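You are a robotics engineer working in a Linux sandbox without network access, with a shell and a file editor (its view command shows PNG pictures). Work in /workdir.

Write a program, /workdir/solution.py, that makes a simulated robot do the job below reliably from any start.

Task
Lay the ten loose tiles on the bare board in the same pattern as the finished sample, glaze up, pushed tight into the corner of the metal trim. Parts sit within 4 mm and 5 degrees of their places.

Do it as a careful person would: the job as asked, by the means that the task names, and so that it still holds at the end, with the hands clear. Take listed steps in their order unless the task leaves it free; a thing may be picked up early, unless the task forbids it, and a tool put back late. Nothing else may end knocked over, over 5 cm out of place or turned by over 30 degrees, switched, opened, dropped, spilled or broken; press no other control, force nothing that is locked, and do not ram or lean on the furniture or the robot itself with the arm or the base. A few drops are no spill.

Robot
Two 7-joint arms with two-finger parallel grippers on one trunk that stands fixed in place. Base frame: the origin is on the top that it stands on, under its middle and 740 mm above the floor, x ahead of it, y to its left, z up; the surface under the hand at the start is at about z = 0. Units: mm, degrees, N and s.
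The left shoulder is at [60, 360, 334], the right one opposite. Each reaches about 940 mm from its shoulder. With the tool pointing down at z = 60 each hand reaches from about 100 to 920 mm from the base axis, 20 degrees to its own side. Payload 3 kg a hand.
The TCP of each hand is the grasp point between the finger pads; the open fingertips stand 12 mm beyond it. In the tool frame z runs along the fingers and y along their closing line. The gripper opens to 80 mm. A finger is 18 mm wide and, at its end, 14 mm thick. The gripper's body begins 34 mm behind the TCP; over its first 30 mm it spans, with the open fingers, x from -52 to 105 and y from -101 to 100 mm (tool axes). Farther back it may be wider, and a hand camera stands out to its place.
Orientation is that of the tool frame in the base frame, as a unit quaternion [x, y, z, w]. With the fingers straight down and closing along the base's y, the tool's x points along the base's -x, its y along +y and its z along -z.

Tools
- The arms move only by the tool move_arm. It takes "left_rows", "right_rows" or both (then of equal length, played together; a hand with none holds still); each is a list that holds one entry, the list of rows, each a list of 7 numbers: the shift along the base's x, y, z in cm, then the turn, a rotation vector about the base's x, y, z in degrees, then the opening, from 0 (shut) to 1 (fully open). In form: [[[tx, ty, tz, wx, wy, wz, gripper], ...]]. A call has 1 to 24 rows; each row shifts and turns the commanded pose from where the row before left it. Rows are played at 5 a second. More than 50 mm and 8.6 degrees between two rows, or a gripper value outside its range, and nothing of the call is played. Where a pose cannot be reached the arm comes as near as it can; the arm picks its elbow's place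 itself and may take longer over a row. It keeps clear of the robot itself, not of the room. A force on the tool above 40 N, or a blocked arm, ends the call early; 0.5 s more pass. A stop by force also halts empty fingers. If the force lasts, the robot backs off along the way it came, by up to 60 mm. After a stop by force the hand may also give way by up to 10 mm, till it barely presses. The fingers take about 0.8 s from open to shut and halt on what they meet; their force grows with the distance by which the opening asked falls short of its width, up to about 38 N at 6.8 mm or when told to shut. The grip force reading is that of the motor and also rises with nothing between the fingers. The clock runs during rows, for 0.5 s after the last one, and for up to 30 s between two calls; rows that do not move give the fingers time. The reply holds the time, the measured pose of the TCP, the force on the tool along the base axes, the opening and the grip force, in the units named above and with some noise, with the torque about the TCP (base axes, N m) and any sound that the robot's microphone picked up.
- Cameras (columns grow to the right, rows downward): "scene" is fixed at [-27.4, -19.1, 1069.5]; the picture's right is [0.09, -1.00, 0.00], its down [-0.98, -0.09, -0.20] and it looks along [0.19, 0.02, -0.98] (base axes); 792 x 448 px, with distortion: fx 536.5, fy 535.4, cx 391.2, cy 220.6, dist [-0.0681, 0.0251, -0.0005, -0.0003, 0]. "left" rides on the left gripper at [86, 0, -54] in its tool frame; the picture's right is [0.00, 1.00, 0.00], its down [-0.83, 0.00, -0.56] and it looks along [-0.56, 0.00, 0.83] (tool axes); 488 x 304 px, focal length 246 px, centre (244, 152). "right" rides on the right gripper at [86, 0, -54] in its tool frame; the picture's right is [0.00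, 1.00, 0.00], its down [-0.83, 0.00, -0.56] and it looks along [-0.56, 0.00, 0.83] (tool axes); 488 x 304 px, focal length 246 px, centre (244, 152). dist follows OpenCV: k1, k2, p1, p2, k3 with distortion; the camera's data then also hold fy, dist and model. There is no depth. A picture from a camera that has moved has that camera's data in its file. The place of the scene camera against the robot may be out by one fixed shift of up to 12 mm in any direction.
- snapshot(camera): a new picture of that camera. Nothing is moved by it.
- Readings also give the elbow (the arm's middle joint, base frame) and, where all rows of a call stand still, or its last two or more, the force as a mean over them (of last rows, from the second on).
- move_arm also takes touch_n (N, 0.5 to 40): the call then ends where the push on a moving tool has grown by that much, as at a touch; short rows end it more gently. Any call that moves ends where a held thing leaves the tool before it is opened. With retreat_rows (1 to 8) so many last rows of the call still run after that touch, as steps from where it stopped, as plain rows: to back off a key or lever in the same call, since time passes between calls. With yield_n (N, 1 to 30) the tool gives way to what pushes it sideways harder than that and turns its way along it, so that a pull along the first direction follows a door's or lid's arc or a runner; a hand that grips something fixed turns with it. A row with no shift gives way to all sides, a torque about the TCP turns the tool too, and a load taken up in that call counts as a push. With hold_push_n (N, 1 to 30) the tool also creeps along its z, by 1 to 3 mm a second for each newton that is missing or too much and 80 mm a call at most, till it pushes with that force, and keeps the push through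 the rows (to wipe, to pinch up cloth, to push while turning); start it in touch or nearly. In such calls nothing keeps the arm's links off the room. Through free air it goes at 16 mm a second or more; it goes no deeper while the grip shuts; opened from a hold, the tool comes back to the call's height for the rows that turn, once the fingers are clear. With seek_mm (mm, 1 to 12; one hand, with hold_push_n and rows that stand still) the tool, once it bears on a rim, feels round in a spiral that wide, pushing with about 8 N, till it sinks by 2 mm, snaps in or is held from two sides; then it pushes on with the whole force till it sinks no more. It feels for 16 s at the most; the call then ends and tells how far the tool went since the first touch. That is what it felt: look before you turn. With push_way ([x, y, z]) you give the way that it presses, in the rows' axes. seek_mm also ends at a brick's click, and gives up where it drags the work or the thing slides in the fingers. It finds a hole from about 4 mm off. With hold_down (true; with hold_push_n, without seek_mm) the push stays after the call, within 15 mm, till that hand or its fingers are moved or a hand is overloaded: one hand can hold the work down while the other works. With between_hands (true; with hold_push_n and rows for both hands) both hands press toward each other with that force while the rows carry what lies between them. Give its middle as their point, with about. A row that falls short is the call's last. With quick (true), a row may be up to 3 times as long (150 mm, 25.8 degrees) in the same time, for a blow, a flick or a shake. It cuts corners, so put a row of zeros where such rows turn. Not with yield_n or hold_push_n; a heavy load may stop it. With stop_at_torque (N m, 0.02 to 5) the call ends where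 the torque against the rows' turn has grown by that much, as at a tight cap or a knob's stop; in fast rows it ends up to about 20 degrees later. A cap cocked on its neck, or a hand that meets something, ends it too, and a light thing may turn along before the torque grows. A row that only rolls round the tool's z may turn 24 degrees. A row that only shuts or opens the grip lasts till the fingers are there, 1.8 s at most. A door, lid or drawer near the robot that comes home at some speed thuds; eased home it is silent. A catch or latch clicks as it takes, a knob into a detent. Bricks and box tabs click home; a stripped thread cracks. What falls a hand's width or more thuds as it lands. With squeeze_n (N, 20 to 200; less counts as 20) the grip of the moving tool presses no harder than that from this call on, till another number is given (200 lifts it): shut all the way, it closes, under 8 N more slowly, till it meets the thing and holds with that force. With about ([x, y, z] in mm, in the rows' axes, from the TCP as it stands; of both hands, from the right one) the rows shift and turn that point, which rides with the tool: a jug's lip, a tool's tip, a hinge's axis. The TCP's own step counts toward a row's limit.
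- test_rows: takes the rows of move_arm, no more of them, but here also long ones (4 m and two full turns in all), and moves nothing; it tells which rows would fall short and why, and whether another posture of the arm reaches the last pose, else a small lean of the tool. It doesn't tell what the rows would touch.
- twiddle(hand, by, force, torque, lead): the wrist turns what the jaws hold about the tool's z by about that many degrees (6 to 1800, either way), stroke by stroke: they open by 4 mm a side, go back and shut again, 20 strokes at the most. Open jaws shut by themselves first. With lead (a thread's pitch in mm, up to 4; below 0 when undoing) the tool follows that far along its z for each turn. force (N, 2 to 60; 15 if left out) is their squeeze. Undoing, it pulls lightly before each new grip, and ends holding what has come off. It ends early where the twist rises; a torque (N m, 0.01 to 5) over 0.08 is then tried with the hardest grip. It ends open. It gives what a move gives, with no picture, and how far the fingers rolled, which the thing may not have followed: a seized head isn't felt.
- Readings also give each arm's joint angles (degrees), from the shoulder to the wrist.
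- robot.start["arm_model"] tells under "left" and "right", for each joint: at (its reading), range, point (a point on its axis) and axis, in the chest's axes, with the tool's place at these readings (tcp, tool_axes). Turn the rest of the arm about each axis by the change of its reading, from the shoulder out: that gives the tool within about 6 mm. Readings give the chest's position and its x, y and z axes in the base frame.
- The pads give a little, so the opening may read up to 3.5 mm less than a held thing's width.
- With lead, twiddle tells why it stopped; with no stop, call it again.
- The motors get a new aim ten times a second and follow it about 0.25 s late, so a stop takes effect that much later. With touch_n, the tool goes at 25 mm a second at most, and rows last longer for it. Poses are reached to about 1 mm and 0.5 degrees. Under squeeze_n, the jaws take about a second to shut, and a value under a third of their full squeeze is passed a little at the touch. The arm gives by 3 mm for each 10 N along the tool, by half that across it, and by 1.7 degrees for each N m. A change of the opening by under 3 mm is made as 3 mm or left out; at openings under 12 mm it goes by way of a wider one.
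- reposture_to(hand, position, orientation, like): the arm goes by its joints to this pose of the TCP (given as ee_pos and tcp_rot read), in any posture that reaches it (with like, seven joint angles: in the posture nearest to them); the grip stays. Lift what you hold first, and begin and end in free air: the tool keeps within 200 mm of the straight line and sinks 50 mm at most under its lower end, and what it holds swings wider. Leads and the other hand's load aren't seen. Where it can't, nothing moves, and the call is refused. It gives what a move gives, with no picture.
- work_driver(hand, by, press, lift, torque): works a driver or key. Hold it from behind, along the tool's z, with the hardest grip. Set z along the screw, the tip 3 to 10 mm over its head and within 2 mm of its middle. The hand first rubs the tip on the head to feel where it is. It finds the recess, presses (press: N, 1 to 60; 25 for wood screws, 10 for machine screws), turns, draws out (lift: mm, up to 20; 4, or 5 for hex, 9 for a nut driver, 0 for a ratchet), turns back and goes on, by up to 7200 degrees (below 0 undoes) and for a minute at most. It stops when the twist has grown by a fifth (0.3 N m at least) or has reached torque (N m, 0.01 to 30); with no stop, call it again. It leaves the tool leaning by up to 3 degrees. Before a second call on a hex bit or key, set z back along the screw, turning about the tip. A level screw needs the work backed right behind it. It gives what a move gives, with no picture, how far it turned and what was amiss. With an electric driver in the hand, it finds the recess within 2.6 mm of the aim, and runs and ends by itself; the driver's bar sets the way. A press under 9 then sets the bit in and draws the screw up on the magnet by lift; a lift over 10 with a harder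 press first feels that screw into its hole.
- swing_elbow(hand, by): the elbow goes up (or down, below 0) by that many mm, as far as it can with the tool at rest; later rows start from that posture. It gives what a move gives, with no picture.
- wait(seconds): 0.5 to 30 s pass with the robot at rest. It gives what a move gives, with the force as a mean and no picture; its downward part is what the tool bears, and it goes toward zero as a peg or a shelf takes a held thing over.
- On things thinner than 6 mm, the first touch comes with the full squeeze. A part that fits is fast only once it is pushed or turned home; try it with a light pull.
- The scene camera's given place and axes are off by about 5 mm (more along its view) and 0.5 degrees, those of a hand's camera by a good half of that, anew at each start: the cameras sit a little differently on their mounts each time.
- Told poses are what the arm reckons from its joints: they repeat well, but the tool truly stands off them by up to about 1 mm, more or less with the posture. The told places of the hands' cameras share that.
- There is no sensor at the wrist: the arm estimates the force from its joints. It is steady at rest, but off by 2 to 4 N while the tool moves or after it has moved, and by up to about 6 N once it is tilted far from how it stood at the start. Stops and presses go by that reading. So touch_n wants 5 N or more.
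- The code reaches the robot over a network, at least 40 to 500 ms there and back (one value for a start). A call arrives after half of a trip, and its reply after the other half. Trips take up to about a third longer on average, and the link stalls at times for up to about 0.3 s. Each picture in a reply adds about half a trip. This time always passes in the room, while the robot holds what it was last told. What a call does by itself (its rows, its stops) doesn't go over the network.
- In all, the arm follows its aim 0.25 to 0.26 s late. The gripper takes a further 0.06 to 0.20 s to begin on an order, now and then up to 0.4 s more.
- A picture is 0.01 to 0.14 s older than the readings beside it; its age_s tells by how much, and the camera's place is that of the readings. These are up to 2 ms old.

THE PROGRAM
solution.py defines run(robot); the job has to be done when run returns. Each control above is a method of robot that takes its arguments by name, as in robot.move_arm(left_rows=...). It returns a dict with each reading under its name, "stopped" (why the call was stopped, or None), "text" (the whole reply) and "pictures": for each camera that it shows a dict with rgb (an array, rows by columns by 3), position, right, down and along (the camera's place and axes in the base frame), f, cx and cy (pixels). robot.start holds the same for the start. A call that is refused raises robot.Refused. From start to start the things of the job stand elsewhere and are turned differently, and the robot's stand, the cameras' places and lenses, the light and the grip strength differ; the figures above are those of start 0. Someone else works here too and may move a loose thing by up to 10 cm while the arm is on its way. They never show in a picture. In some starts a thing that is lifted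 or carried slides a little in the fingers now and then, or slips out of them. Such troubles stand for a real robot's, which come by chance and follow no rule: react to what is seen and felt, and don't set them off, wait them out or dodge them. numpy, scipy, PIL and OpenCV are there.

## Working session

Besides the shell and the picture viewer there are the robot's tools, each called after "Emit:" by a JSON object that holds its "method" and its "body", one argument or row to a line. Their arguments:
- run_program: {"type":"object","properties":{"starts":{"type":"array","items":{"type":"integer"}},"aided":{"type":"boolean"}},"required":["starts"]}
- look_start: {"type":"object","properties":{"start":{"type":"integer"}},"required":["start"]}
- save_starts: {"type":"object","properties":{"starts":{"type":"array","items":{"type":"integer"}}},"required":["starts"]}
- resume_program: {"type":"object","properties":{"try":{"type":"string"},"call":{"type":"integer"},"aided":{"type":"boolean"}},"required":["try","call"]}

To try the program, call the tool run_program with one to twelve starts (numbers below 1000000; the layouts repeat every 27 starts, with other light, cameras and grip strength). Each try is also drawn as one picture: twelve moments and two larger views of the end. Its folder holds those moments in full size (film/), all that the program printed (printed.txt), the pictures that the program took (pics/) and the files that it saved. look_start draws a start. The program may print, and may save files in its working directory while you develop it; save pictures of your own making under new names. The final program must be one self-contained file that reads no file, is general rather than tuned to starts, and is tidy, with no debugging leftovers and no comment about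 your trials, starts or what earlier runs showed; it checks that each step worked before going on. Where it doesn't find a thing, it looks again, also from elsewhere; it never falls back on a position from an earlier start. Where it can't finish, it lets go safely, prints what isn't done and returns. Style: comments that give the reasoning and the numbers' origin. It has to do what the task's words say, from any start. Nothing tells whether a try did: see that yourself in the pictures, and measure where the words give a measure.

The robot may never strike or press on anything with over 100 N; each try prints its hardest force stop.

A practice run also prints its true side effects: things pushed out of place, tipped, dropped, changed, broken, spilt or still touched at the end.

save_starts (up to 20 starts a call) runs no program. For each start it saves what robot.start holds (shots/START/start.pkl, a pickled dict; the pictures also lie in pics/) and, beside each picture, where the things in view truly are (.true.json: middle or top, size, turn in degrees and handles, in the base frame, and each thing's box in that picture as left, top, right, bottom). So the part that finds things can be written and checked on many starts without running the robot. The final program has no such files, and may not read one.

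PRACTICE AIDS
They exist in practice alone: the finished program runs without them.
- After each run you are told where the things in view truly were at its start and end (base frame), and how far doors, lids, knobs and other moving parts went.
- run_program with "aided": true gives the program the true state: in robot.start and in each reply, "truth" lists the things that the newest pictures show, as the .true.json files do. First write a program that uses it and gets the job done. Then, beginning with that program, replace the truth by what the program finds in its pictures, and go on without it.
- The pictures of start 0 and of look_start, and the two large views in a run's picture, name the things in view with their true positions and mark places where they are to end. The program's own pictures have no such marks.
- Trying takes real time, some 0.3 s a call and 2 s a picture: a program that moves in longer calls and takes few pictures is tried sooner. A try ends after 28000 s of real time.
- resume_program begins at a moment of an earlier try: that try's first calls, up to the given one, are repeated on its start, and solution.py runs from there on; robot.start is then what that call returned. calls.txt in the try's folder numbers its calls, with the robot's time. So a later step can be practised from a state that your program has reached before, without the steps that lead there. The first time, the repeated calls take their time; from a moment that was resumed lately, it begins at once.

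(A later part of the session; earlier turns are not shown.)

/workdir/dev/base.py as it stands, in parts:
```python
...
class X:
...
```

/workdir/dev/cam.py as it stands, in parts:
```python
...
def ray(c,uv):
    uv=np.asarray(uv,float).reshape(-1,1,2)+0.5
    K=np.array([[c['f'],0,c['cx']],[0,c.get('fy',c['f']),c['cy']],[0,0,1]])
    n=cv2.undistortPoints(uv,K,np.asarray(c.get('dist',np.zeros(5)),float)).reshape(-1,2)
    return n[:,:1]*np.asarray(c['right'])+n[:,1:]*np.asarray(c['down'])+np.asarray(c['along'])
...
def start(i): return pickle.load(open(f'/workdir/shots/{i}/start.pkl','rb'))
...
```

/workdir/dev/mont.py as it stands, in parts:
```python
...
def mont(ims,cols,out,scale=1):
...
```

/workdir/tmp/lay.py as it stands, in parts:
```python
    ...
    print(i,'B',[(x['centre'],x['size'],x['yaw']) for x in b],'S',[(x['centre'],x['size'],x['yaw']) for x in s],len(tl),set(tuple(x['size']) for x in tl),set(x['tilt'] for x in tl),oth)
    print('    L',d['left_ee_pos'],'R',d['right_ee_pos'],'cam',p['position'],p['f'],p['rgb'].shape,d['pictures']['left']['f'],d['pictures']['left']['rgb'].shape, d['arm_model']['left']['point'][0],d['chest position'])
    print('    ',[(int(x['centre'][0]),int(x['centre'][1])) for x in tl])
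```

View /workdir/tmp/m0.png

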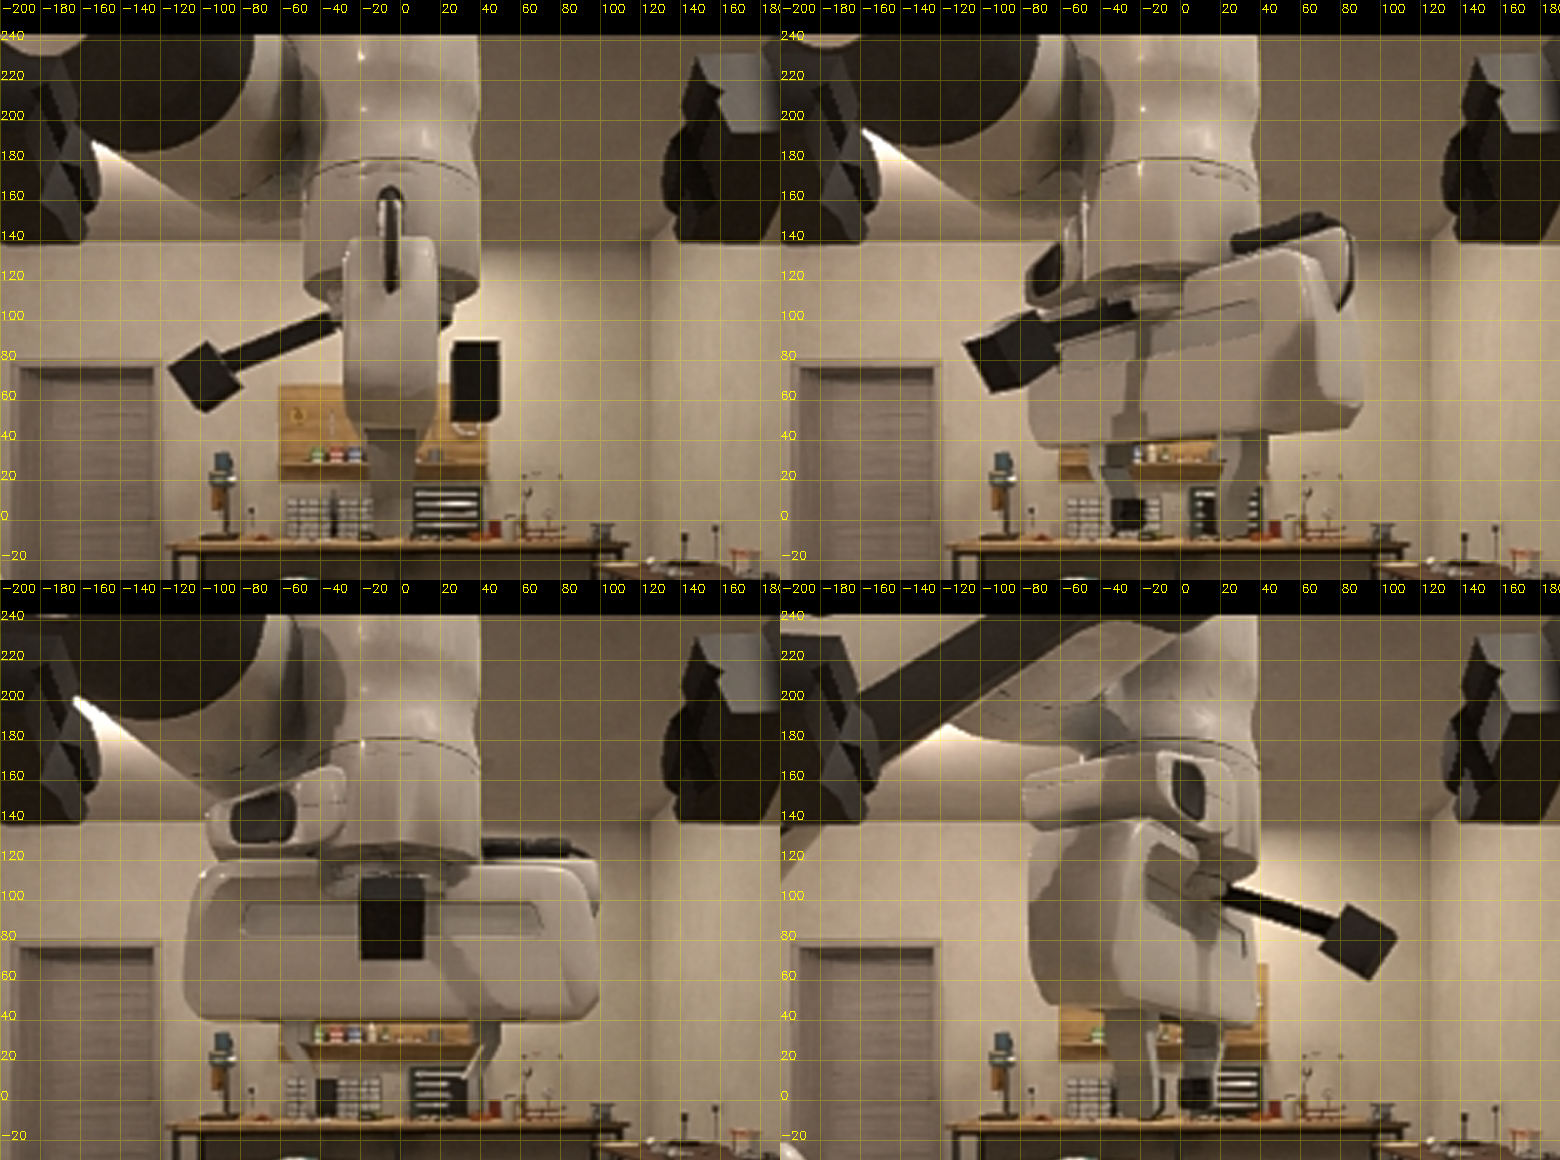

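View /workdir/tmp/m1.png

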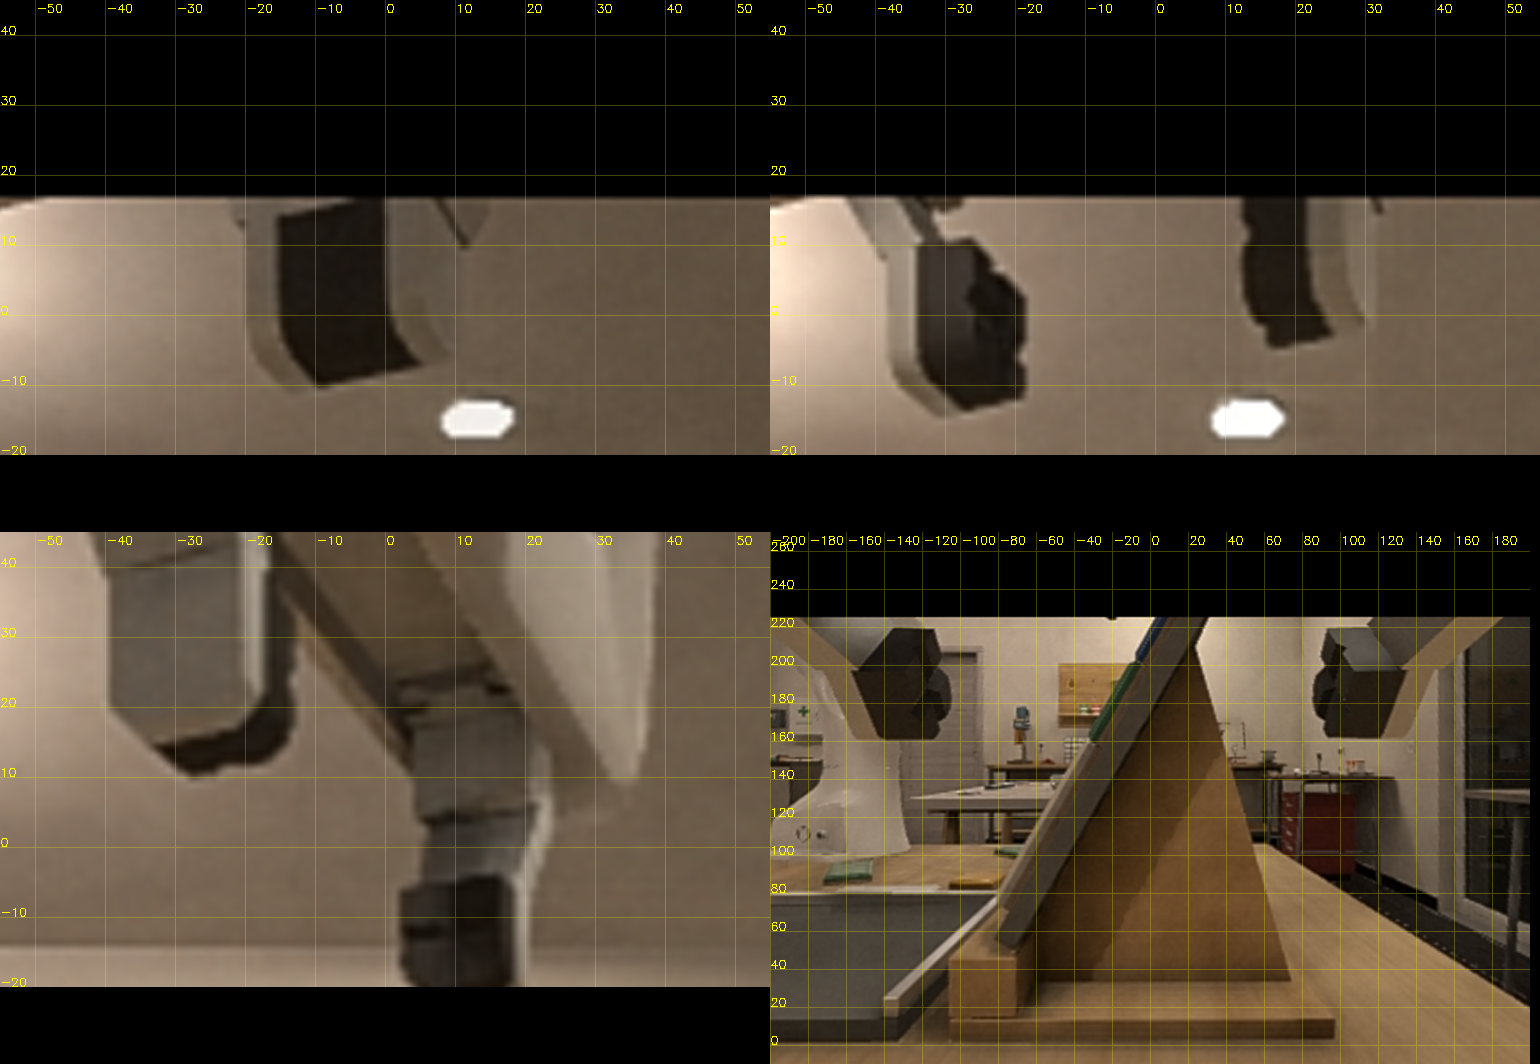

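```bash
cd /workdir; mkdir -p src; cat > src/00_head.py <<'E'
"""Lay ten loose tiles on the bare board in the pattern of the finished sample.

The hand cameras survey the table and find the board, the sample and the tiles. The pattern is
read off the sample, counted from the corner of its trim. Working outward from the corner of the
board's trim, each tile is set down a finger's thickness short of its place, pushed home from its
two open sides, and measured before the next one is fetched.

Units are mm, degrees and N. A pose is a 4 x 4 matrix in the base frame.
"""
import heapq
import itertools

import cv2
import numpy as np
from scipy import ndimage
from scipy.spatial.transform import Rotation

HANDS = ("left", "right")


class Trouble(Exception):
    """A step did not work out; the caller looks again and tries another way."""


# ---------------------------------------------------------------------------------------------
# Poses
# ---------------------------------------------------------------------------------------------

def shift(x=0.0, y=0.0, z=0.0):
    pose = np.eye(4)
    pose[:3, 3] = x, y, z
    return pose


def turn(axis, degrees):
    i, j = {"x": (1, 2), "y": (2, 0), "z": (0, 1)}[axis]
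    c, s = np.cos(np.radians(degrees)), np.sin(np.radians(degrees))
    pose = np.eye(4)
    pose[[i, i, j, j], [i, j, i, j]] = c, -s, s, c
    return pose


def flat_pose(x, y, yaw, z=0.0):
    return shift(x, y, z) @ turn("z", yaw)


def nudge(step):
    """The pose of a shift (first three numbers) and a rotation vector (last three)."""
    pose = shift(*step[:3])
    pose[:3, :3] = Rotation.from_rotvec(step[3:], degrees=True).as_matrix()
    return pose


def inverse(pose):
    return np.linalg.inv(pose)


def apply(pose, points):
    return np.asarray(points, float) @ pose[:3, :3].T + pose[:3, 3]


def yaw_of(pose):
    return np.degrees(np.arctan2(pose[1, 0], pose[0, 0]))


def tilt_of(pose):
    return np.degrees(np.arccos(np.clip(pose[..., 2, 2], -1, 1)))


def wrap(degrees, period=360):
    return (degrees + period / 2) % period - period / 2


def length(vectors):
    return np.linalg.norm(vectors, axis=-1)


def step_between(a, b):
    """Shift and rotation vector, in base axes, that lead from pose a to pose b."""
    spin = Rotation.from_matrix(b[:3, :3] @ a[:3, :3].T).as_rotvec(degrees=True)
    return b[:3, 3] - a[:3, 3], spin


def apart(a, b):
    """Level distance between two poses."""
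    return length(a[:2, 3] - b[:2, 3])


FINGERS_DOWN = turn("y", 180)
E
cat > src/20_arm.py <<'E'


# ---------------------------------------------------------------------------------------------
# The arms: kinematics and outline
# ---------------------------------------------------------------------------------------------

# Link lengths are the distances between the joint points of robot.start["arm_model"].
UPPER_ARM, FOREARM, ELBOW_OFFSET, WRIST_OFFSET, WRIST_TO_TCP = 316.0, 384.0, 82.5, 88.0, 207.0
# Each joint's frame in the frame before it (modified Denavit-Hartenberg convention).
JOINT_FRAMES = [turn("x", twist) @ shift(a, 0, d) for twist, a, d in (
    (0, 0, 0), (-90, 0, 0), (90, 0, UPPER_ARM), (90, ELBOW_OFFSET, 0),
    (-90, -ELBOW_OFFSET, FOREARM), (90, 0, 0), (90, WRIST_OFFSET, 0))]
FINGER_TIP, FINGER_WIDTH, FINGER_THICKNESS, FULL_OPENING = 12.0, 18.0, 14.0, 80.0

# The robot's outline as balls (x, y, z, radius), sized from side views of it.
LINK_BALLS = [np.array(balls, float) for balls in (
    [(0, -75, 0, 56), (0, -30, 0, 60), (0, -25, -65, 60), (0, -5, -120, 58), (0, 0, -170, 57)],
    [(0, 0, 30, 60), (0, 0, 75, 56), (0, -65, 25, 60), (0, -120, 5, 58), (0, -170, 0, 57)],
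    [(0, 0, -100, 58), (30, 20, -55, 58), (82, 25, 0, 55), (82, 60, 0, 52)],
    [(0, 0, 25, 55), (0, 0, 60, 52), (-45, 45, 25, 58), (-82, 100, 0, 57)],
    [(0, 0, -225, 56), (0, 35, -185, 48), (0, 72, -140, 33), (0, 84, -100, 31), (0, 88, -58, 36),
     (0, 35, 0, 50), (0, 80, 0, 50)],
    [(0, 0, 0, 50), (45, 0, 0, 48), (88, 38, 0, 46), (88, -10, 0, 46)],
    [(0, 0, 50, 46), (0, 0, 80, 45)])]
HAND_BALLS = np.array(
    [(0, y, z, 25) for y in (-79, -53, -27, 0, 27, 53, 79) for z in (-57, -92)]
    + [(91, 0, -70, 21), (62, 0, -84, 12), (38, 0, -94, 14), (-27, 0, -62, 25)], float)
PEDESTAL_BALLS = np.array(       # from the foot of an arm's first axis
    [(0, 0, 15, 74), (-2, 0, 65, 66), (0, 0, 115, 58), (-60, 0, 65, 66), (-55, 38, 15, 56),
     (-55, -38, 15, 56), (-105, 42, 15, 54), (-105, -42, 15, 54)], float)
POST_BALLS = np.array(           # the post between the arms: foot, cross bar and leaning pole
    [(0, 0, 18, 52), (0, 0, 55, 44)]
    + [(x, y, 93, 20) for x in (-100, -65, -30, 5, 35, 63) for y in (-11, 11)]
    + [(-0.26 * rise, 0, 115 + rise, 25) for rise in range(0, 780, 30)], float)


def finger_balls(opening):
    """Small balls along the edges of the two fingertips, larger ones up the fingers."""
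    r = 3.0
    inner, outer = opening / 2 + r, opening / 2 + FINGER_THICKNESS - r
    across = FINGER_WIDTH / 2 - r
    one = [(x, y, z, r) for x in (-across, across) for y in (inner, outer)
           for z in (FINGER_TIP - r, 0)]
    one += [(0, opening / 2 + 10, -12, 10), (0, opening / 2 + 17, -26, 11)]
    return np.vstack([one, np.multiply(one, (1, -1, 1, 1))])


def carry_balls(poses, balls):
    """Balls given in a frame, at each of n poses of that frame: (n, balls, 4)."""
    centres = (poses[:, :3, :3] @ balls[:, :3].T).transpose(0, 2, 1) + poses[:, None, :3, 3]
    return np.concatenate([centres, np.broadcast_to(balls[:, 3:], (*centres.shape[:2], 1))], -1)


def ball_gaps(a, b):
    """Least gap between the balls a (n, i, 4) and b (n or 1, j, 4), for each n."""
    p, q = a[..., :3], b[..., :3]
    squares = (p * p).sum(-1)[:, :, None] + (q * q).sum(-1)[:, None] - 2 * p @ q.transpose(0, 2, 1)
    return (np.sqrt(np.maximum(squares, 0)) - a[:, :, None, 3] - b[:, None, :, 3]).min((1, 2))


class Arm:
    """One arm. A posture is its seven angles about the z axes of JOINT_FRAMES."""

    def __init__(self, name, start):
        model = start["arm_model"][name]
        self.name = name
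        self.side = 1 if name == "left" else -1
        self.shoulder = np.add(start["chest position"], model["point"][0])
        # The left arm's readings mirror those of the right one.
        self.signs = np.array([-self.side, 1, -self.side, -1, -self.side, -1, -self.side])
        self.zeros = np.array([0, 0, 0, 0, 0, 180, 0])
        self.limits = np.sort(self.posture_of(np.transpose(model["range"])), axis=0)
        self.tool_frame = shift(z=WRIST_TO_TCP) @ turn("z", 180)
        # A guiding grip sticks out of the last link, another way on either arm.
        way = np.array([0, 1]) if name == "left" else np.array([-1, 0])
        self.hand_balls = np.vstack([HAND_BALLS, [*way * 62, -135, 30]])
        # Pointing outward with the hand half a metre up, the arm is out of the other one's way.
        self.parked = np.array([90 * self.side, 0, 0, -90, 0, 90, 0], float)
        self.camera_error = np.eye(4)       # the true camera's pose in the frame of the told one
        self.opening = FULL_OPENING
        self.read(start)
        self.aim = self.pose                # the commanded pose, which rows count from

    def posture_of(self, readings):
        return self.zeros + self.signs * np.asarray(readings, float)

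    def readings_of(self, posture):
        return ((posture - self.zeros) * self.signs).tolist()

    def read(self, reply):
        self.posture = self.posture_of(reply[self.name + "_joint angles"])
        self.pose = shift(*reply[self.name + "_ee_pos"])
        self.pose[:3, :3] = Rotation.from_quat(reply[self.name + "_tcp_rot"]).as_matrix()
        self.width = reply[self.name + "_gripper_width"]

    def frames(self, postures):
        """Poses of the seven links and of the tool, each (n, 4, 4)."""
        angles = np.radians(np.atleast_2d(postures))
        pose = shift(*self.shoulder)[None]
        frames = []
        for joint_frame, angle in zip(JOINT_FRAMES, angles.T):
            spin = np.tile(np.eye(4), (len(angle), 1, 1))
            spin[:, 0, 0] = spin[:, 1, 1] = np.cos(angle)
            spin[:, 1, 0], spin[:, 0, 1] = np.sin(angle), -np.sin(angle)
            pose = pose @ joint_frame @ spin
            frames.append(pose)
        return frames + [pose @ self.tool_frame]

    def tool_at(self, posture):
        return self.frames(posture)[-1][0]

    def balls(self, frames):
        """The outline of each link and of the hand."""
        return [carry_balls(*pair) for pair in zip(frames, LINK_BALLS + [self.hand_balls])]

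    def outline(self, posture):
        return np.concatenate(self.balls(self.frames(posture)), axis=1)

    def postures_for(self, tool):
        """All postures that put the tool at a pose, one for every 4 degrees of the spare joint.

        The wrist lies on a circle round the tool's axis. Its distance from the shoulder fixes
        the elbow's angle; the other joints then follow in closed form, with two ways each for
        the wrist's bend and for the shoulder.
        """
        flange = tool @ inverse(self.tool_frame)
        outward = flange[:3, :3].T @ ((flange[:3, 3] - self.shoulder) * (1, 1, 0))
        q7 = np.radians(np.arange(-180, 180, 4.0)) - np.arctan2(outward[1], outward[0])
        q7, bend, flip = (a.ravel() for a in np.meshgrid(q7, (1, -1), (1, -1)))

        def mix(angle, a, b):
            return np.cos(angle)[:, None] * a + np.sin(angle)[:, None] * b

        def dot(a, b):
            return (a * b).sum(-1)

        x6, y6 = mix(-q7, flange[:3, 0], flange[:3, 1]), -flange[:3, 2]
        back = self.shoulder - (flange[:3, 3] - WRIST_OFFSET * x6)
        upper, lower = np.hypot(UPPER_ARM, ELBOW_OFFSET), np.hypot(FOREARM, ELBOW_OFFSET)
        with np.errstate(invalid="ignore"):     # out of reach gives NaN, which is sorted out below
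            q4 = (np.arctan2(UPPER_ARM, ELBOW_OFFSET) + np.arctan2(FOREARM, ELBOW_OFFSET) - 2 * np.pi
                  + np.arccos((upper ** 2 + lower ** 2 - dot(back, back)) / (2 * upper * lower)))
            back_x = ELBOW_OFFSET * (1 - np.cos(q4)) - UPPER_ARM * np.sin(q4)
            back_y = ELBOW_OFFSET * np.sin(q4) - UPPER_ARM * np.cos(q4) - FOREARM
            u, v = dot(back, x6), dot(back, y6)
            q6 = np.arctan2(u, v) + bend * np.arccos(back_y / np.hypot(u, v))
            z5, x5 = mix(q6, y6, x6), mix(-q6, x6, y6)
            x4 = (back - back_y[:, None] * z5) / back_x[:, None]
            q5 = np.arctan2(dot(np.cross(x4, x5), z5), dot(x4, x5))
            x3, z3 = mix(-q4, x4, z5), mix(q4, z5, x4)
            q1 = np.arctan2(flip * z3[:, 1], flip * z3[:, 0])
            q2 = flip * np.arccos(np.clip(z3[:, 2], -1, 1))
            q3 = np.arctan2(flip * np.cross(z3, x3)[:, 2], -flip * x3[:, 2])
            middle = self.limits.mean(0)
            postures = middle + wrap(np.degrees([q1, q2, q3, q4, q5, q6, q7]).T - middle)
            return postures[self.joint_room(postures).min(-1) > 2]

    def joint_room(self, postures):
        return np.minimum(postures - self.limits[0], self.limits[1] - postures)

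    def awkwardness(self, postures):
        """0 to 1 for an easy posture; more near a joint's end or a singularity, or twisted."""
        frames = self.frames(postures)
        axes = np.stack([frame[:, :3, 2] for frame in frames[:7]], 1)
        levers = np.stack([frames[7][:, :3, 3] - frame[:, :3, 3] for frame in frames[:7]], 1)
        jacobian = np.concatenate([np.cross(axes, levers) / UPPER_ARM, axes], -1)
        agility = np.linalg.svd(jacobian, compute_uv=False)[:, -1]
        cramped = np.clip(1 - self.joint_room(postures) / (20, 15, 20, 10, 20, 15, 25), 0, 1)
        twist = np.abs(frames[3][:, 2, 2]) + np.abs(postures[:, [2, 4]]).sum(-1) / 180
        low_elbow = np.clip((450 - frames[3][:, 2, 3]) / 100, 0, None)
        return 4 * (cramped ** 2).sum(-1) + 8 * np.clip(1 - agility / 0.22, 0, 1) ** 2 + twist + low_elbow
E
cat src/00_head.py src/20_arm.py > tmp/k.py; cat > tmp/a.py <<'E'
import sys; sys.path.insert(0,'dev')
from cam import *; from mont import mont
from k import *
import time
np.set_printoptions(precision=2,suppress=True,linewidth=200)
E=[]
for run in ('007','008','009'):
  L=pickle.load(open(f'runs/{run}_start0/log.pkl','rb'))
  for h in HANDS:
    a=Arm(h,L[0][1])
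    for t,r in L:
        if 'time_s' in r:
            a.read(r); d,w=step_between(a.pose,a.tool_at(a.posture)); E.append(np.r_[d,w])
E=np.array(E); print(E.mean(0),np.abs(E).max(0))
for r in (220,280,320,400,600,700,750,780):
  T=flat_pose(60+r,-360,0,20)@FINGERS_DOWN
  t=time.time();Q=a.postures_for(T); c=a.awkwardness(Q); print(r,len(Q),np.abs(a.frames(Q)[-1]-T).max().round(5),Q[c.argmin()],c.min(),time.time()-t)
ims=[]
for i in (4,12,33,13):
    s=start(i); c=s['pictures']['scene']; im=c['rgb'][:,:,::-1].copy()
    B=[POST_BALLS]
    for h in HANDS:
        a=Arm(h,s); B+= [a.outline(a.posture)[0],PEDESTAL_BALLS+[*a.shoulder[:2],0,0]]
    B=np.vstack(B)
    uv=np.stack(np.meshgrid(np.arange(792),np.arange(448)),-1); d=ray(c,uv); d/=length(d)[:,None]
    m=np.zeros(len(d),bool)
    for b in B:
        v=b[:3]-c['position']; al=d@v; m|=(al>0)&(v@v-al**2<b[3]**2)
    cs,_=cv2.findContours(m.reshape(448,792).astype(np.uint8),cv2.RETR_LIST,1); cv2.drawContours(im,cs,-1,(0,0,255),1); ims.append(im)
mont(ims,2,'tmp/m0.png')
E
python3 tmp/a.py
```

```text
[ 0.14  0.01  0.17  0.   -0.    0.03] [0.84 0.84 0.8  0.14 0.17 0.15]
220 51 0.0 [  66.76   21.    -39.25 -168.01  108.87  166.13  -79.97] 2.174271736657234 0.0013573169708251953
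280 77 0.0 [ -90.58   42.72   61.97 -162.89  -98.41  142.75   64.02] 1.4898615877652923 0.0011014938354492188
320 80 0.0 [   0.02   16.23    0.   -166.46    0.    182.69    0.02] 0.6139029193881587 0.0010433197021484375
400 65 0.0 [   0.01   20.81    0.   -153.14    0.    173.95    0.01] 5.324149676756502e-17 0.0009226799011230469
600 35 0.0 [   0.01   38.59    0.   -113.94    0.    152.53    0.01] 3.4494774343454794e-17 0.0007767677307128906
700 27 0.0 [  0.01  51.78   0.   -87.61   0.   139.39   0.01] 1.453555585642028e-17 0.0007319450378417969
750 19 0.0 [  0.01  61.17   0.   -69.42   0.   130.59   0.01] 0.3580370982394891 0.0006926059722900391
780 11 0.0 [  0.01  69.59   0.   -53.42   0.   123.01   0.01] 1.1758105228098736 0.0006823539733886719
```

View /workdir/tmp/m0.png

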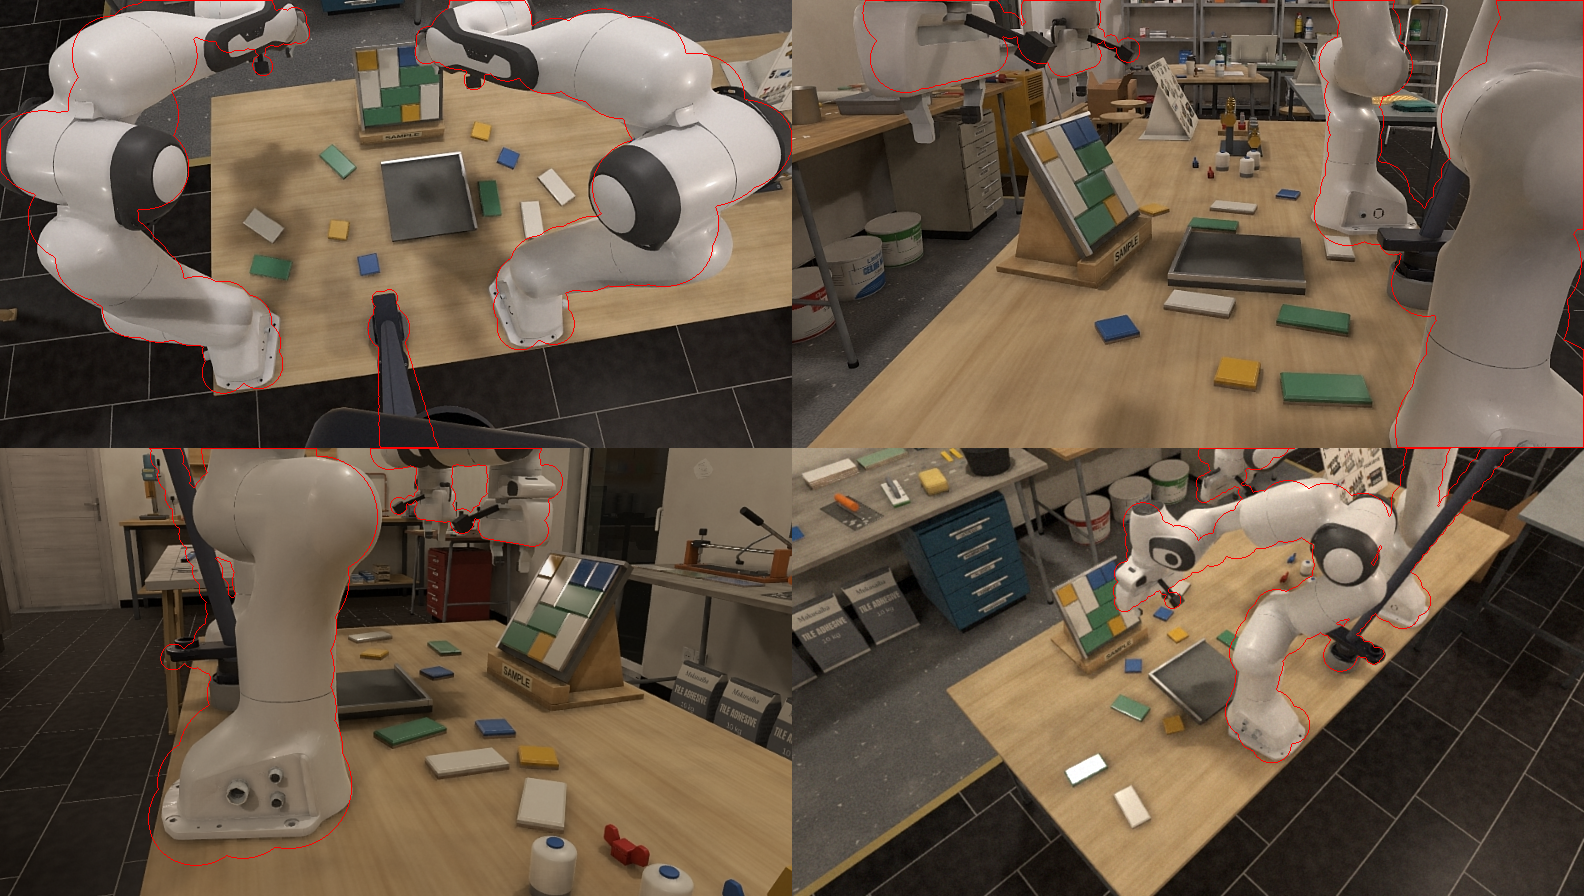

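```bash
cd /workdir; cat > tmp/a.py <<'E'
import sys; sys.path.insert(0,'dev')
from cam import *; from mont import mont
from k import *
ims=[]
cols=[(0,0,255),(0,255,0),(255,0,0),(0,255,255),(255,0,255),(255,255,0),(0,128,255),(255,255,255)]
for i in (4,12,8,19):
    s=start(i); c=s['pictures']['scene']; im=c['rgb'][:,:,::-1].copy()
    uv=np.stack(np.meshgrid(np.arange(792),np.arange(448)),-1); d=ray(c,uv); d/=length(d)[:,None]
    for h in HANDS:
        a=Arm(h,s); print(a.posture)
        for B,col in zip(a.balls(a.frames(a.posture)),cols):
            m=np.zeros(len(d),bool)
            for b in B[0]:
                v=b[:3]-c['position']; al=d@v; m|=(al>0)&(v@v-al**2<b[3]**2)
            cs,_=cv2.findContours(m.reshape(448,792).astype(np.uint8),cv2.RETR_LIST,1); cv2.drawContours(im,cs,-1,col,1)
    ims.append(im)
mont(ims,2,'tmp/m0.png')
E
python3 tmp/a.py
```

```text
[ -12.3   11.6   -4.5 -111.6    1.   123.1  -17.3]
[  10.2  -10.7    5.2 -134.8    1.2  124.1   14.6]
[-3.200e+00 -3.300e+00 -1.400e+00 -1.224e+02 -1.000e-01  1.192e+02
 -4.500e+00]
[  17.3    6.     4.7 -116.    -0.6  122.    22.3]
[ 1.280e+01 -1.480e+01  4.000e-01 -1.427e+02  1.000e-01  1.278e+02
  1.310e+01]
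[  25.    11.3    5.  -106.    -1.1  117.3   30.5]
[   0.3  -10.6   -3.5 -141.4   -0.8  130.8   -2.6]
[  16.7    8.5    4.9 -107.1   -0.8  115.5   22. ]
```

View /workdir/tmp/m0.png

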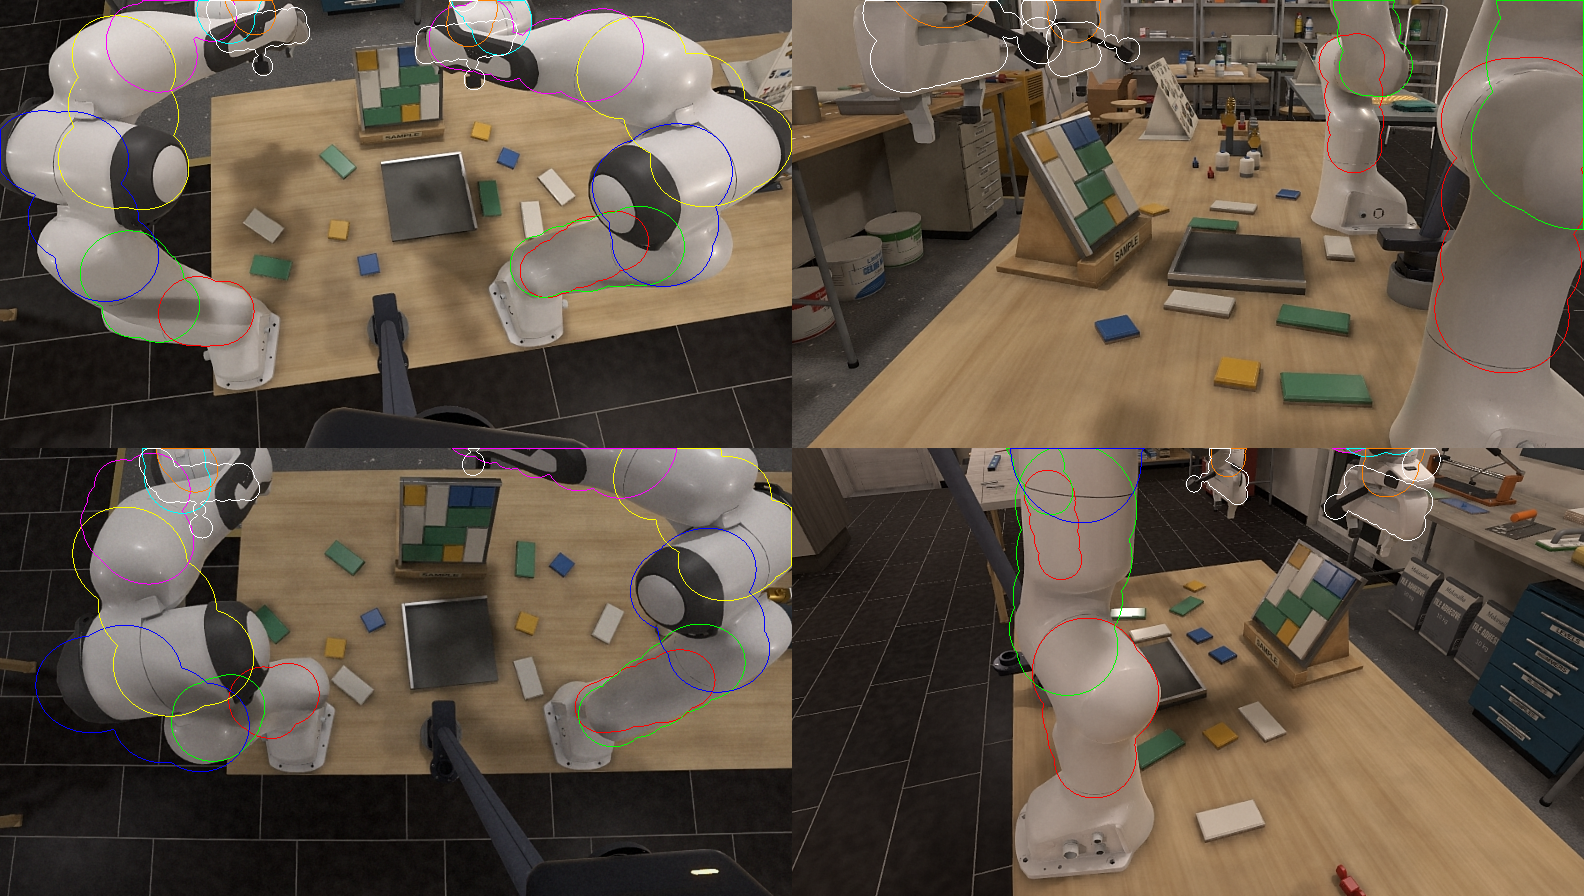

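```bash
cd /workdir; cat src/00_head.py src/20_arm.py > solution.py; cat >> solution.py <<'E'
import re,pickle
def run(robot):
    A={h:Arm(h,robot.start) for h in HANDS}; rng=np.random.default_rng(int(robot.start['left_ee_pos'][0]*10)); out=[]
    def rd(r):
        for a in A.values(): a.read(r)
        return r
    def rows(a,T,n=None):
        d,w=step_between(a.pose,T); n=n or int(max(1,np.ceil(max(length(d)/45,length(w)/8))))
        return [[*map(float,d/10/n),*map(float,w/n),.8]]*n
    def go(a,T):
        R=rows(a,T)
        while R: rd(robot.move_arm(**{a.name+'_rows':[R[:24]]})); R=R[24:]
    def rp(a,q):
        T=a.tool_at(q)
        try: r=rd(robot.reposture_to(hand=a.name,position=T[:3,3].tolist(),orientation=Rotation.from_matrix(T[:3,:3]).as_quat().tolist(),like=a.readings_of(q)))
        except robot.Refused as e: print('REF',e); return False
        if np.abs(a.posture-q).max()>4: print('dev',np.round(q),np.round(a.posture),r['stopped'])
        return True
    for a in A.values(): go(a,shift(z=150)@a.pose)
    for a in A.values(): rp(a,a.parked)
    for a in A.values():
      for it in range(45):
        mode=it%3
        c=[a.shoulder[:2],a.shoulder[:2]*(1,-1),np.zeros(2)][mode]
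        for k in range(200):
            az=rng.uniform(-70,70) if mode==0 else a.side*rng.uniform(-10,70) if mode==1 else a.side*rng.uniform(-70,50)
            z=rng.choice([42,60,120]); O=turn('z',rng.uniform(-180,180))@turn('y',rng.choice([0,0,-20,20,35,-35]))@FINGERS_DOWN
            d=np.array([np.cos(np.radians(az)),np.sin(np.radians(az))])
            T0=shift(*(c+d*(290,250,220)[mode]),z)@O; T1=shift(*(c+d*(90,80,30)[mode]),z)@O
            Q=a.postures_for(shift(z=70)@T0)
            if not len(Q): continue
            w=a.awkwardness(Q)+rng.uniform(0,.7,len(Q)); q=Q[w.argmin()]
            hb=carry_balls(T0[None],a.hand_balls)[0]
            if w.min()<3 and (hb[:,2]-hb[:,3]).min()>26 and (hb[:,0]+hb[:,3]).max()<420+100*(mode==0): break
        home=np.array([0,-10,0,-115,0,105,q[6]*.5])
        rp(a,home)
        if not rp(a,q): continue
        go(a,T0)
        R=rows(a,T1,24); t=robot.test_rows(**{a.name+'_rows':[R]})['text']
        m=re.search(r'\(row (\d+): ([^;]*); short by ([\d.]+) mm and ([\d.]+)',t)
        k=int(m[1]) if m else 24
        r=rd(robot.move_arm(**{a.name+'_rows':[R[:k]]}))
        out.append((a.name,mode,m[2] if m else 'ok',k,{h:A[h].posture for h in HANDS},r['stopped']))
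        if it<2: print([l for l in r['text'].split('\n') if 'short' in l])
        go(a,T0); go(a,shift(z=170)@T0)
      rp(a,home); rp(a,a.parked)
    pickle.dump(out,open('bound.pkl','wb'))
E
```

```text
(no output)
```

Emit:
{"method": "run_program", "body": {
  "starts": [6,24],
  "aided": true
}}

```text
start 6: the program ran to its end; ended at 1078 s after 508 calls; force stops 1, the hardest at 72 N; side effects: wm head1 was pushed out of place; picture: runs/010_start6/film.png
truly, at the start (base frame, mm): bare backer board middle [205.0, -23.0, 12.0], turned 179.0 degrees; yellow square tile middle [396.0, -353.0, 6.0], turned 156.0 degrees; white oblong tile middle [333.0, 395.0, 6.0], turned -165.0 degrees; white oblong tile middle [295.0, -342.0, 6.0], turned 1.0 degrees; blue square tile middle [393.0, 56.0, 6.0], turned 15.0 degrees; blue square tile middle [383.0, -242.0, 6.0], turned -98.0 degrees; green oblong tile middle [478.0, 243.0, 6.0], turned -91.0 degrees; green oblong tile middle [252.0, -221.0, 6.0], turned -161.0 degrees; green oblong tile middle [150.0, 233.0, 6.0], turned 134.0 degrees; yellow square tile middle [304.0, 230.0, 6.0], turned -36.0 degrees; white oblong tile middle [341.0, -467.0, 6.0], turned 57.0 degrees; tile sample middle [609.0, -62.0, 127.0], turned -87.0 degrees
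truly, at the end (base frame, mm): bare backer board middle [205.0, -23.0, 12.0], turned 179.0 degrees; yellow square tile middle [396.0, -353.0, 6.0], turned 156.0 degrees; white oblong tile middle [333.0, 395.0, 6.0], turned -165.0 degrees; white oblong tile middle [295.0, -342.0, 6.0], turned 1.0 degrees; blue square tile middle [393.0, 56.0, 6.0], turned 15.0 degrees; blue square tile middle [383.0, -242.0, 6.0], turned -98.0 degrees; green oblong tile middle [478.0, 243.0, 6.0], turned -91.0 degrees; green oblong tile middle [252.0, -221.0, 6.0], turned -161.0 degrees; green oblong tile middle [150.0, 233.0, 6.0], turned 134.0 degrees; yellow square tile middle [304.0, 230.0, 6.0], turned -36.0 degrees; white oblong tile middle [341.0, -467.0, 6.0], turned 57.0 degrees
   30. -148. -104.  159.  130.] [ -98.    6.   25. -148. -104.  160.  130.] None
REF it found no way there; nothing moved
dev [ 101.   -9.  -35. -168.  -64.  134.  152.] [  97.   -9.  -31. -168.  -63.  135.  152.] None
dev [-104.    8.   28. -133.   -6.  140.  -86.] [-100.    8.   24. -133.   -4.  140.  -87.] None
REF it found no way there; nothing moved
REF it found no way there; nothing moved
REF it found no way there; nothing moved
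dev [   0.  -10.    0. -115.    0.  105.  -14.] [   5.  -10.   -4. -115.   -1.  105.  -14.] None
dev [  27.   -2.  -63. -153.  -13.  118.   -8.] [  18.   -2.  -54. -153.  -13.  118.   -8.] None
REF it found no way there; nothing moved
REF it found no way there; nothing moved
REF it found no way there; nothing moved
REF it found no way there; nothing moved
dev [ 90.   0.   0. -90.   0.  90.   0.] [ 66.  -0.  24. -90.   0.  90.   0.] None
dev [ -61.   -5.   43. -157.   27.  121.   16.] [ -56.   -4.   38. -157.   27.  121.   16.] None
["right hand out of reach, approached as far as the arm can: row 18 (row 18: the arm would meet the robot's body; short by 3.0 mm and 0.0 degrees)"]
['right hand out of reach, approached as far as the arm can: row 11 (row 11: the arm would meet the other arm; short by 5.0 mm and 0.0 degrees)']
REF it found no way there; nothing moved
REF it found no way there; nothing moved
dev [  81.   16.    0. -131.   -0.  147. -178.] [  77.   16.    4. -131.   -2.  147. -177.] None
REF it found no way there; nothing moved
dev [   0.  -10.    0. -115.    0.  105.   26.] [   4.  -10.   -4. -115.   -1.  105.   26.] None
REF it found no way there; nothing moved
dev [  48.   -3.    3. -161.   50.  134. -151.] [  41.   -3.   10. -162.   51.  134. -151.] None
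dev [  65.   -2.  -10. -161.   69.  143.   35.] [  55.   -2.   -0. -161.   70.  143.   35.] None
dev [ 101.   -6.  -34. -145.  -11.  120. -190.] [  95.   -6.  -28. -146.  -10.  121. -191.] None
REF it found no way there; nothing moved
REF it found no way there; nothing moved
REF it found no way there; nothing moved
dev [  71.   -3.    0. -146.    0.  143. -185.] [  61.   -3.    9. -146.    1.  143. -186.] None
dev [  71.   -3.   -4. -161.  -38.  147.  -42.] [  61.   -3.    6. -161.  -38.  147.  -42.] None
dev [   0.  -10.    0. -115.    0.  105.   48.] [   4.  -10.   -4. -115.   -1.  105.   48.] None
REF it found no way there; nothing moved
REF it found no way there; nothing moved
dev [-90.   0.   0. -90.   0.  90.   0.] [-74.   0. -16. -90.   0.  90.  -0.] None

start 24: the program ran to its end; ended at 1077 s after 508 calls; force stops 0; side effects: none; picture: runs/010_start24/film.png
truly, at the start (base frame, mm): bare backer board middle [206.0, -112.0, 12.0], turned 178.0 degrees; yellow square tile middle [429.0, -118.0, 6.0], turned 112.0 degrees; white oblong tile middle [271.0, 91.0, 6.0], turned -166.0 degrees; white oblong tile middle [242.0, -297.0, 6.0], turned 3.0 degrees; blue square tile middle [370.0, 209.0, 6.0], turned 71.0 degrees; blue square tile middle [528.0, -273.0, 6.0], turned -144.0 degrees; green oblong tile middle [286.0, 352.0, 6.0], turned 87.0 degrees; green oblong tile middle [379.0, -243.0, 6.0], turned -94.0 degrees; green oblong tile middle [56.0, 148.0, 6.0], turned -135.0 degrees; yellow square tile middle [432.0, 36.0, 6.0], turned -90.0 degrees; white oblong tile middle [359.0, -438.0, 6.0], turned -48.0 degrees; tile sample middle [616.0, -76.0, 127.0], turned -84.0 degrees
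truly, at the end (base frame, mm): bare backer board middle [206.0, -112.0, 12.0], turned 178.0 degrees; yellow square tile middle [429.0, -118.0, 6.0], turned 112.0 degrees; white oblong tile middle [271.0, 91.0, 6.0], turned -166.0 degrees; white oblong tile middle [242.0, -297.0, 6.0], turned 3.0 degrees; blue square tile middle [370.0, 209.0, 6.0], turned 71.0 degrees; blue square tile middle [528.0, -273.0, 6.0], turned -144.0 degrees; green oblong tile middle [286.0, 352.0, 6.0], turned 87.0 degrees; green oblong tile middle [379.0, -243.0, 6.0], turned -94.0 degrees; green oblong tile middle [56.0, 148.0, 6.0], turned -135.0 degrees; yellow square tile middle [432.0, 36.0, 6.0], turned -90.0 degrees; white oblong tile middle [359.0, -438.0, 6.0], turned -48.0 degrees
 187.  157.] None
REF it found no way there; nothing moved
REF it found no way there; nothing moved
dev [ -28.   24.  -42. -141.   37.  175.  184.] [ -27.   25.  -43. -141.   41.  174.  181.] None
REF it found no way there; nothing moved
REF it found no way there; nothing moved
dev [ -68.   -7.    0. -151.    0.  144.   34.] [ -64.   -7.   -5. -151.   -1.  144.   35.] None
REF it found no way there; nothing moved
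REF it found no way there; nothing moved
dev [   0.  -10.    0. -115.    0.  105.   -4.] [   5.  -10.   -4. -115.   -1.  105.   -4.] None
REF it found no way there; nothing moved
REF it found no way there; nothing moved
dev [ 90.   0.   0. -90.   0.  90.   0.] [ 70.   0.  19. -90.   0.  90.  -0.] None
['right hand out of reach, approached as far as the arm can: row 7 (row 7: joint 4 at its end (1 is at the shoulder); short by 6.0 mm and 0.0 degrees)']
REF it found no way there; nothing moved
dev [   0.  -10.    0. -115.    0.  105.   49.] [  -4.  -10.    4. -115.    1.  105.   49.] None
REF it found no way there; nothing moved
dev [   0.  -10.    0. -115.    0.  105.  -79.] [   5.  -10.   -4. -115.   -1.  105.  -78.] None
REF it found no way there; nothing moved
REF it found no way there; nothing moved
REF it found no way there; nothing moved
dev [ -32.  -47.   85. -169.   75.  131.  -85.] [ -31.  -42.   83. -170.   73.  135.  -84.] None
dev [  76.    7.    0. -133.   -0.  140. -163.] [  69.    7.    7. -133.   -1.  140. -162.] None
REF it found no way there; nothing moved
REF it found no way there; nothing moved
REF it found no way there; nothing moved
REF it found no way there; nothing moved
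dev [ -97.  -24.   55. -168.   58.  133.   32.] [ -94.  -22.   50. -169.   56.  134.   33.] None
dev [   0.  -10.    0. -115.    0.  105.  -20.] [  -4.  -10.    4. -115.    1.  105.  -21.] None
dev [ 121.   29.  -51. -153.  142.  200.  -40.] [ 119.   28.  -47. -154.  137.  201.  -35.] None
REF it found no way there; nothing moved
REF it found no way there; nothing moved
REF it found no way there; nothing moved
dev [ 120.  -75.  -72. -168.  -69.  101.  -96.] [ 119.  -71.  -70. -168.  -67.  105.  -97.] None
dev [   0.  -10.    0. -115.    0.  105.    2.] [   4.  -10.   -4. -115.   -1.  105.    3.] None
dev [  88.   25.  -95. -158. -133.  194. -176.] [  88.   24.  -93. -157. -139.  194. -170.] None
REF it found no way there; nothing moved
REF it found no way there; nothing moved
dev [-90.   0.   0. -90.   0.  90.   0.] [-69.  -0. -21. -90.   0.  90.  -0.] None
```

```bash
cd /workdir; cat > tmp/bound.py <<'E'
import sys,glob; sys.path.insert(0,'dev')
from cam import *
from k import *
np.set_printoptions(precision=0,suppress=True,linewidth=200)
s=start(0); A={h:Arm(h,s) for h in HANDS}
rows=[]
for f in glob.glob('runs/*/bound.pkl'):
  for h,mode,why,k,Q,st in pickle.load(open(f,'rb')):
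    a=A[h]; o=A['left' if h=='right' else 'right']
    F=a.frames(Q[h]); B=a.balls(F); B.append(carry_balls(F[-1],finger_balls(64)))
    ped=lambda a:(PEDESTAL_BALLS+[*a.shoulder[:2],0,0])[None]
    def g(idx,X):
        best=(1e9,)
        for i in idx:
            D=length(B[i][0][:,None,:3]-X[0][None,:,:3])-B[i][0][:,None,3]-X[0][None,:,3]
            j=np.unravel_index(D.argmin(),D.shape); best=min(best,(int(D.min()),i,int(j[0]),int(j[1])))
        return best
    G={'ownped':g(range(3,9),ped(a)),'own1':g(range(4,9),np.concatenate(B[:2],1)),'wrist':g([7],B[4][:,:5]),'oped':g(range(9),ped(o)),'post':g(range(9),POST_BALLS[None]),'other':g(range(9),o.outline(Q[o.name]))}
    n=min(G,key=lambda n:G[n][0]-(25 if n=='other' else 0))
    rows.append((why[-12:] if 'meet' in why else 'free',n,G[n]))
import collections
D=collections.defaultdict(list)
for w,n,g in rows: D[w,n].append(g)
for k in sorted(D): print(k,' '.join('%d(%d.%d/%d)'%g for g in sorted(D[k])))
E
python3 tmp/bound.py
```

```text
('free', 'own1') -52(4.4/0) -52(4.4/6) -50(4.4/0) -42(4.4/6) -37(4.4/6) 7(4.6/2) 14(4.4/6) 17(4.4/5) 37(5.0/0) 37(5.0/6) 37(5.0/6) 38(5.0/6) 38(5.0/6) 39(5.0/0) 39(5.0/6) 39(5.0/6) 41(5.0/0)
('free', 'ownped') 39(7.0/1) 41(7.0/1)
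('free', 'post') -3(8.14/11)
('he other arm', 'oped') 42(8.2/0)
('he other arm', 'other') 8(7.18/2) 9(5.2/6) 12(5.2/6) 13(7.1/3) 18(5.2/0) 18(5.2/0) 18(5.2/0) 18(5.3/0) 19(5.3/6) 42(7.14/4) 74(7.0/4)
("robot's body", 'other') 0(7.18/0) 9(7.14/2) 10(4.6/0) 14(4.6/0) 24(5.2/0) 26(4.6/0) 28(5.2/6) 31(5.2/0) 31(7.1/2) 36(7.12/4) 38(5.2/0) 40(5.2/0) 40(5.2/6) 42(7.12/4) 44(7.13/4) 47(7.14/4) 50(7.12/4) 55(7.1/4) 58(5.2/6) 59(7.0/4) 60(7.1/4)
("robot's body", 'own1') -43(4.4/0) -34(4.4/0) -23(4.4/0) 5(4.4/0) 9(4.4/0) 13(4.4/5) 16(5.2/6) 16(5.2/6) 17(4.4/0) 17(5.2/0) 17(5.2/6) 18(5.2/6) 22(5.2/6) 22(5.2/6) 22(5.2/6) 24(4.4/0) 29(5.2/0) 37(5.2/0) 37(5.2/6) 41(5.0/6) 46(5.0/6) 48(5.0/6)
("robot's body", 'ownped') 35(7.1/2) 36(8.16/0) 41(7.13/2) 47(7.1/2) 47(7.1/2)
("robot's body", 'post') -35(7.17/13) -31(7.17/13) -29(7.8/12) -29(7.10/12) -28(7.0/13) -27(7.0/13) -26(7.14/12) -24(7.2/12) -23(7.0/12) -23(7.18/11) -22(7.17/12) -21(7.0/12) -20(7.12/12) -17(7.0/10) -17(7.12/11) -15(7.2/12) -15(7.6/13) -11(7.12/7) -11(7.17/11) -10(7.17/12) -8(7.4/12) -8(7.11/17) -7(4.6/19) -7(5.2/18) -7(7.10/13) -6(5.2/18) -6(7.0/15) -6(7.2/16) -5(7.0/16) -5(7.0/16) -5(7.8/16) -5(8.2/12) -5(8.6/12) -5(8.16/14) -4(7.12/15) -4(7.12/16) -3(7.13/11) -3(8.16/12) -1(7.12/11) -1(7.12/15) -1(7.17/13) -1(8.10/12) 0(7.12/10) 4(7.6/12) 6(2.3/25) 10(3.3/24) 15(7.10/13) 36(5.0/12)
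```

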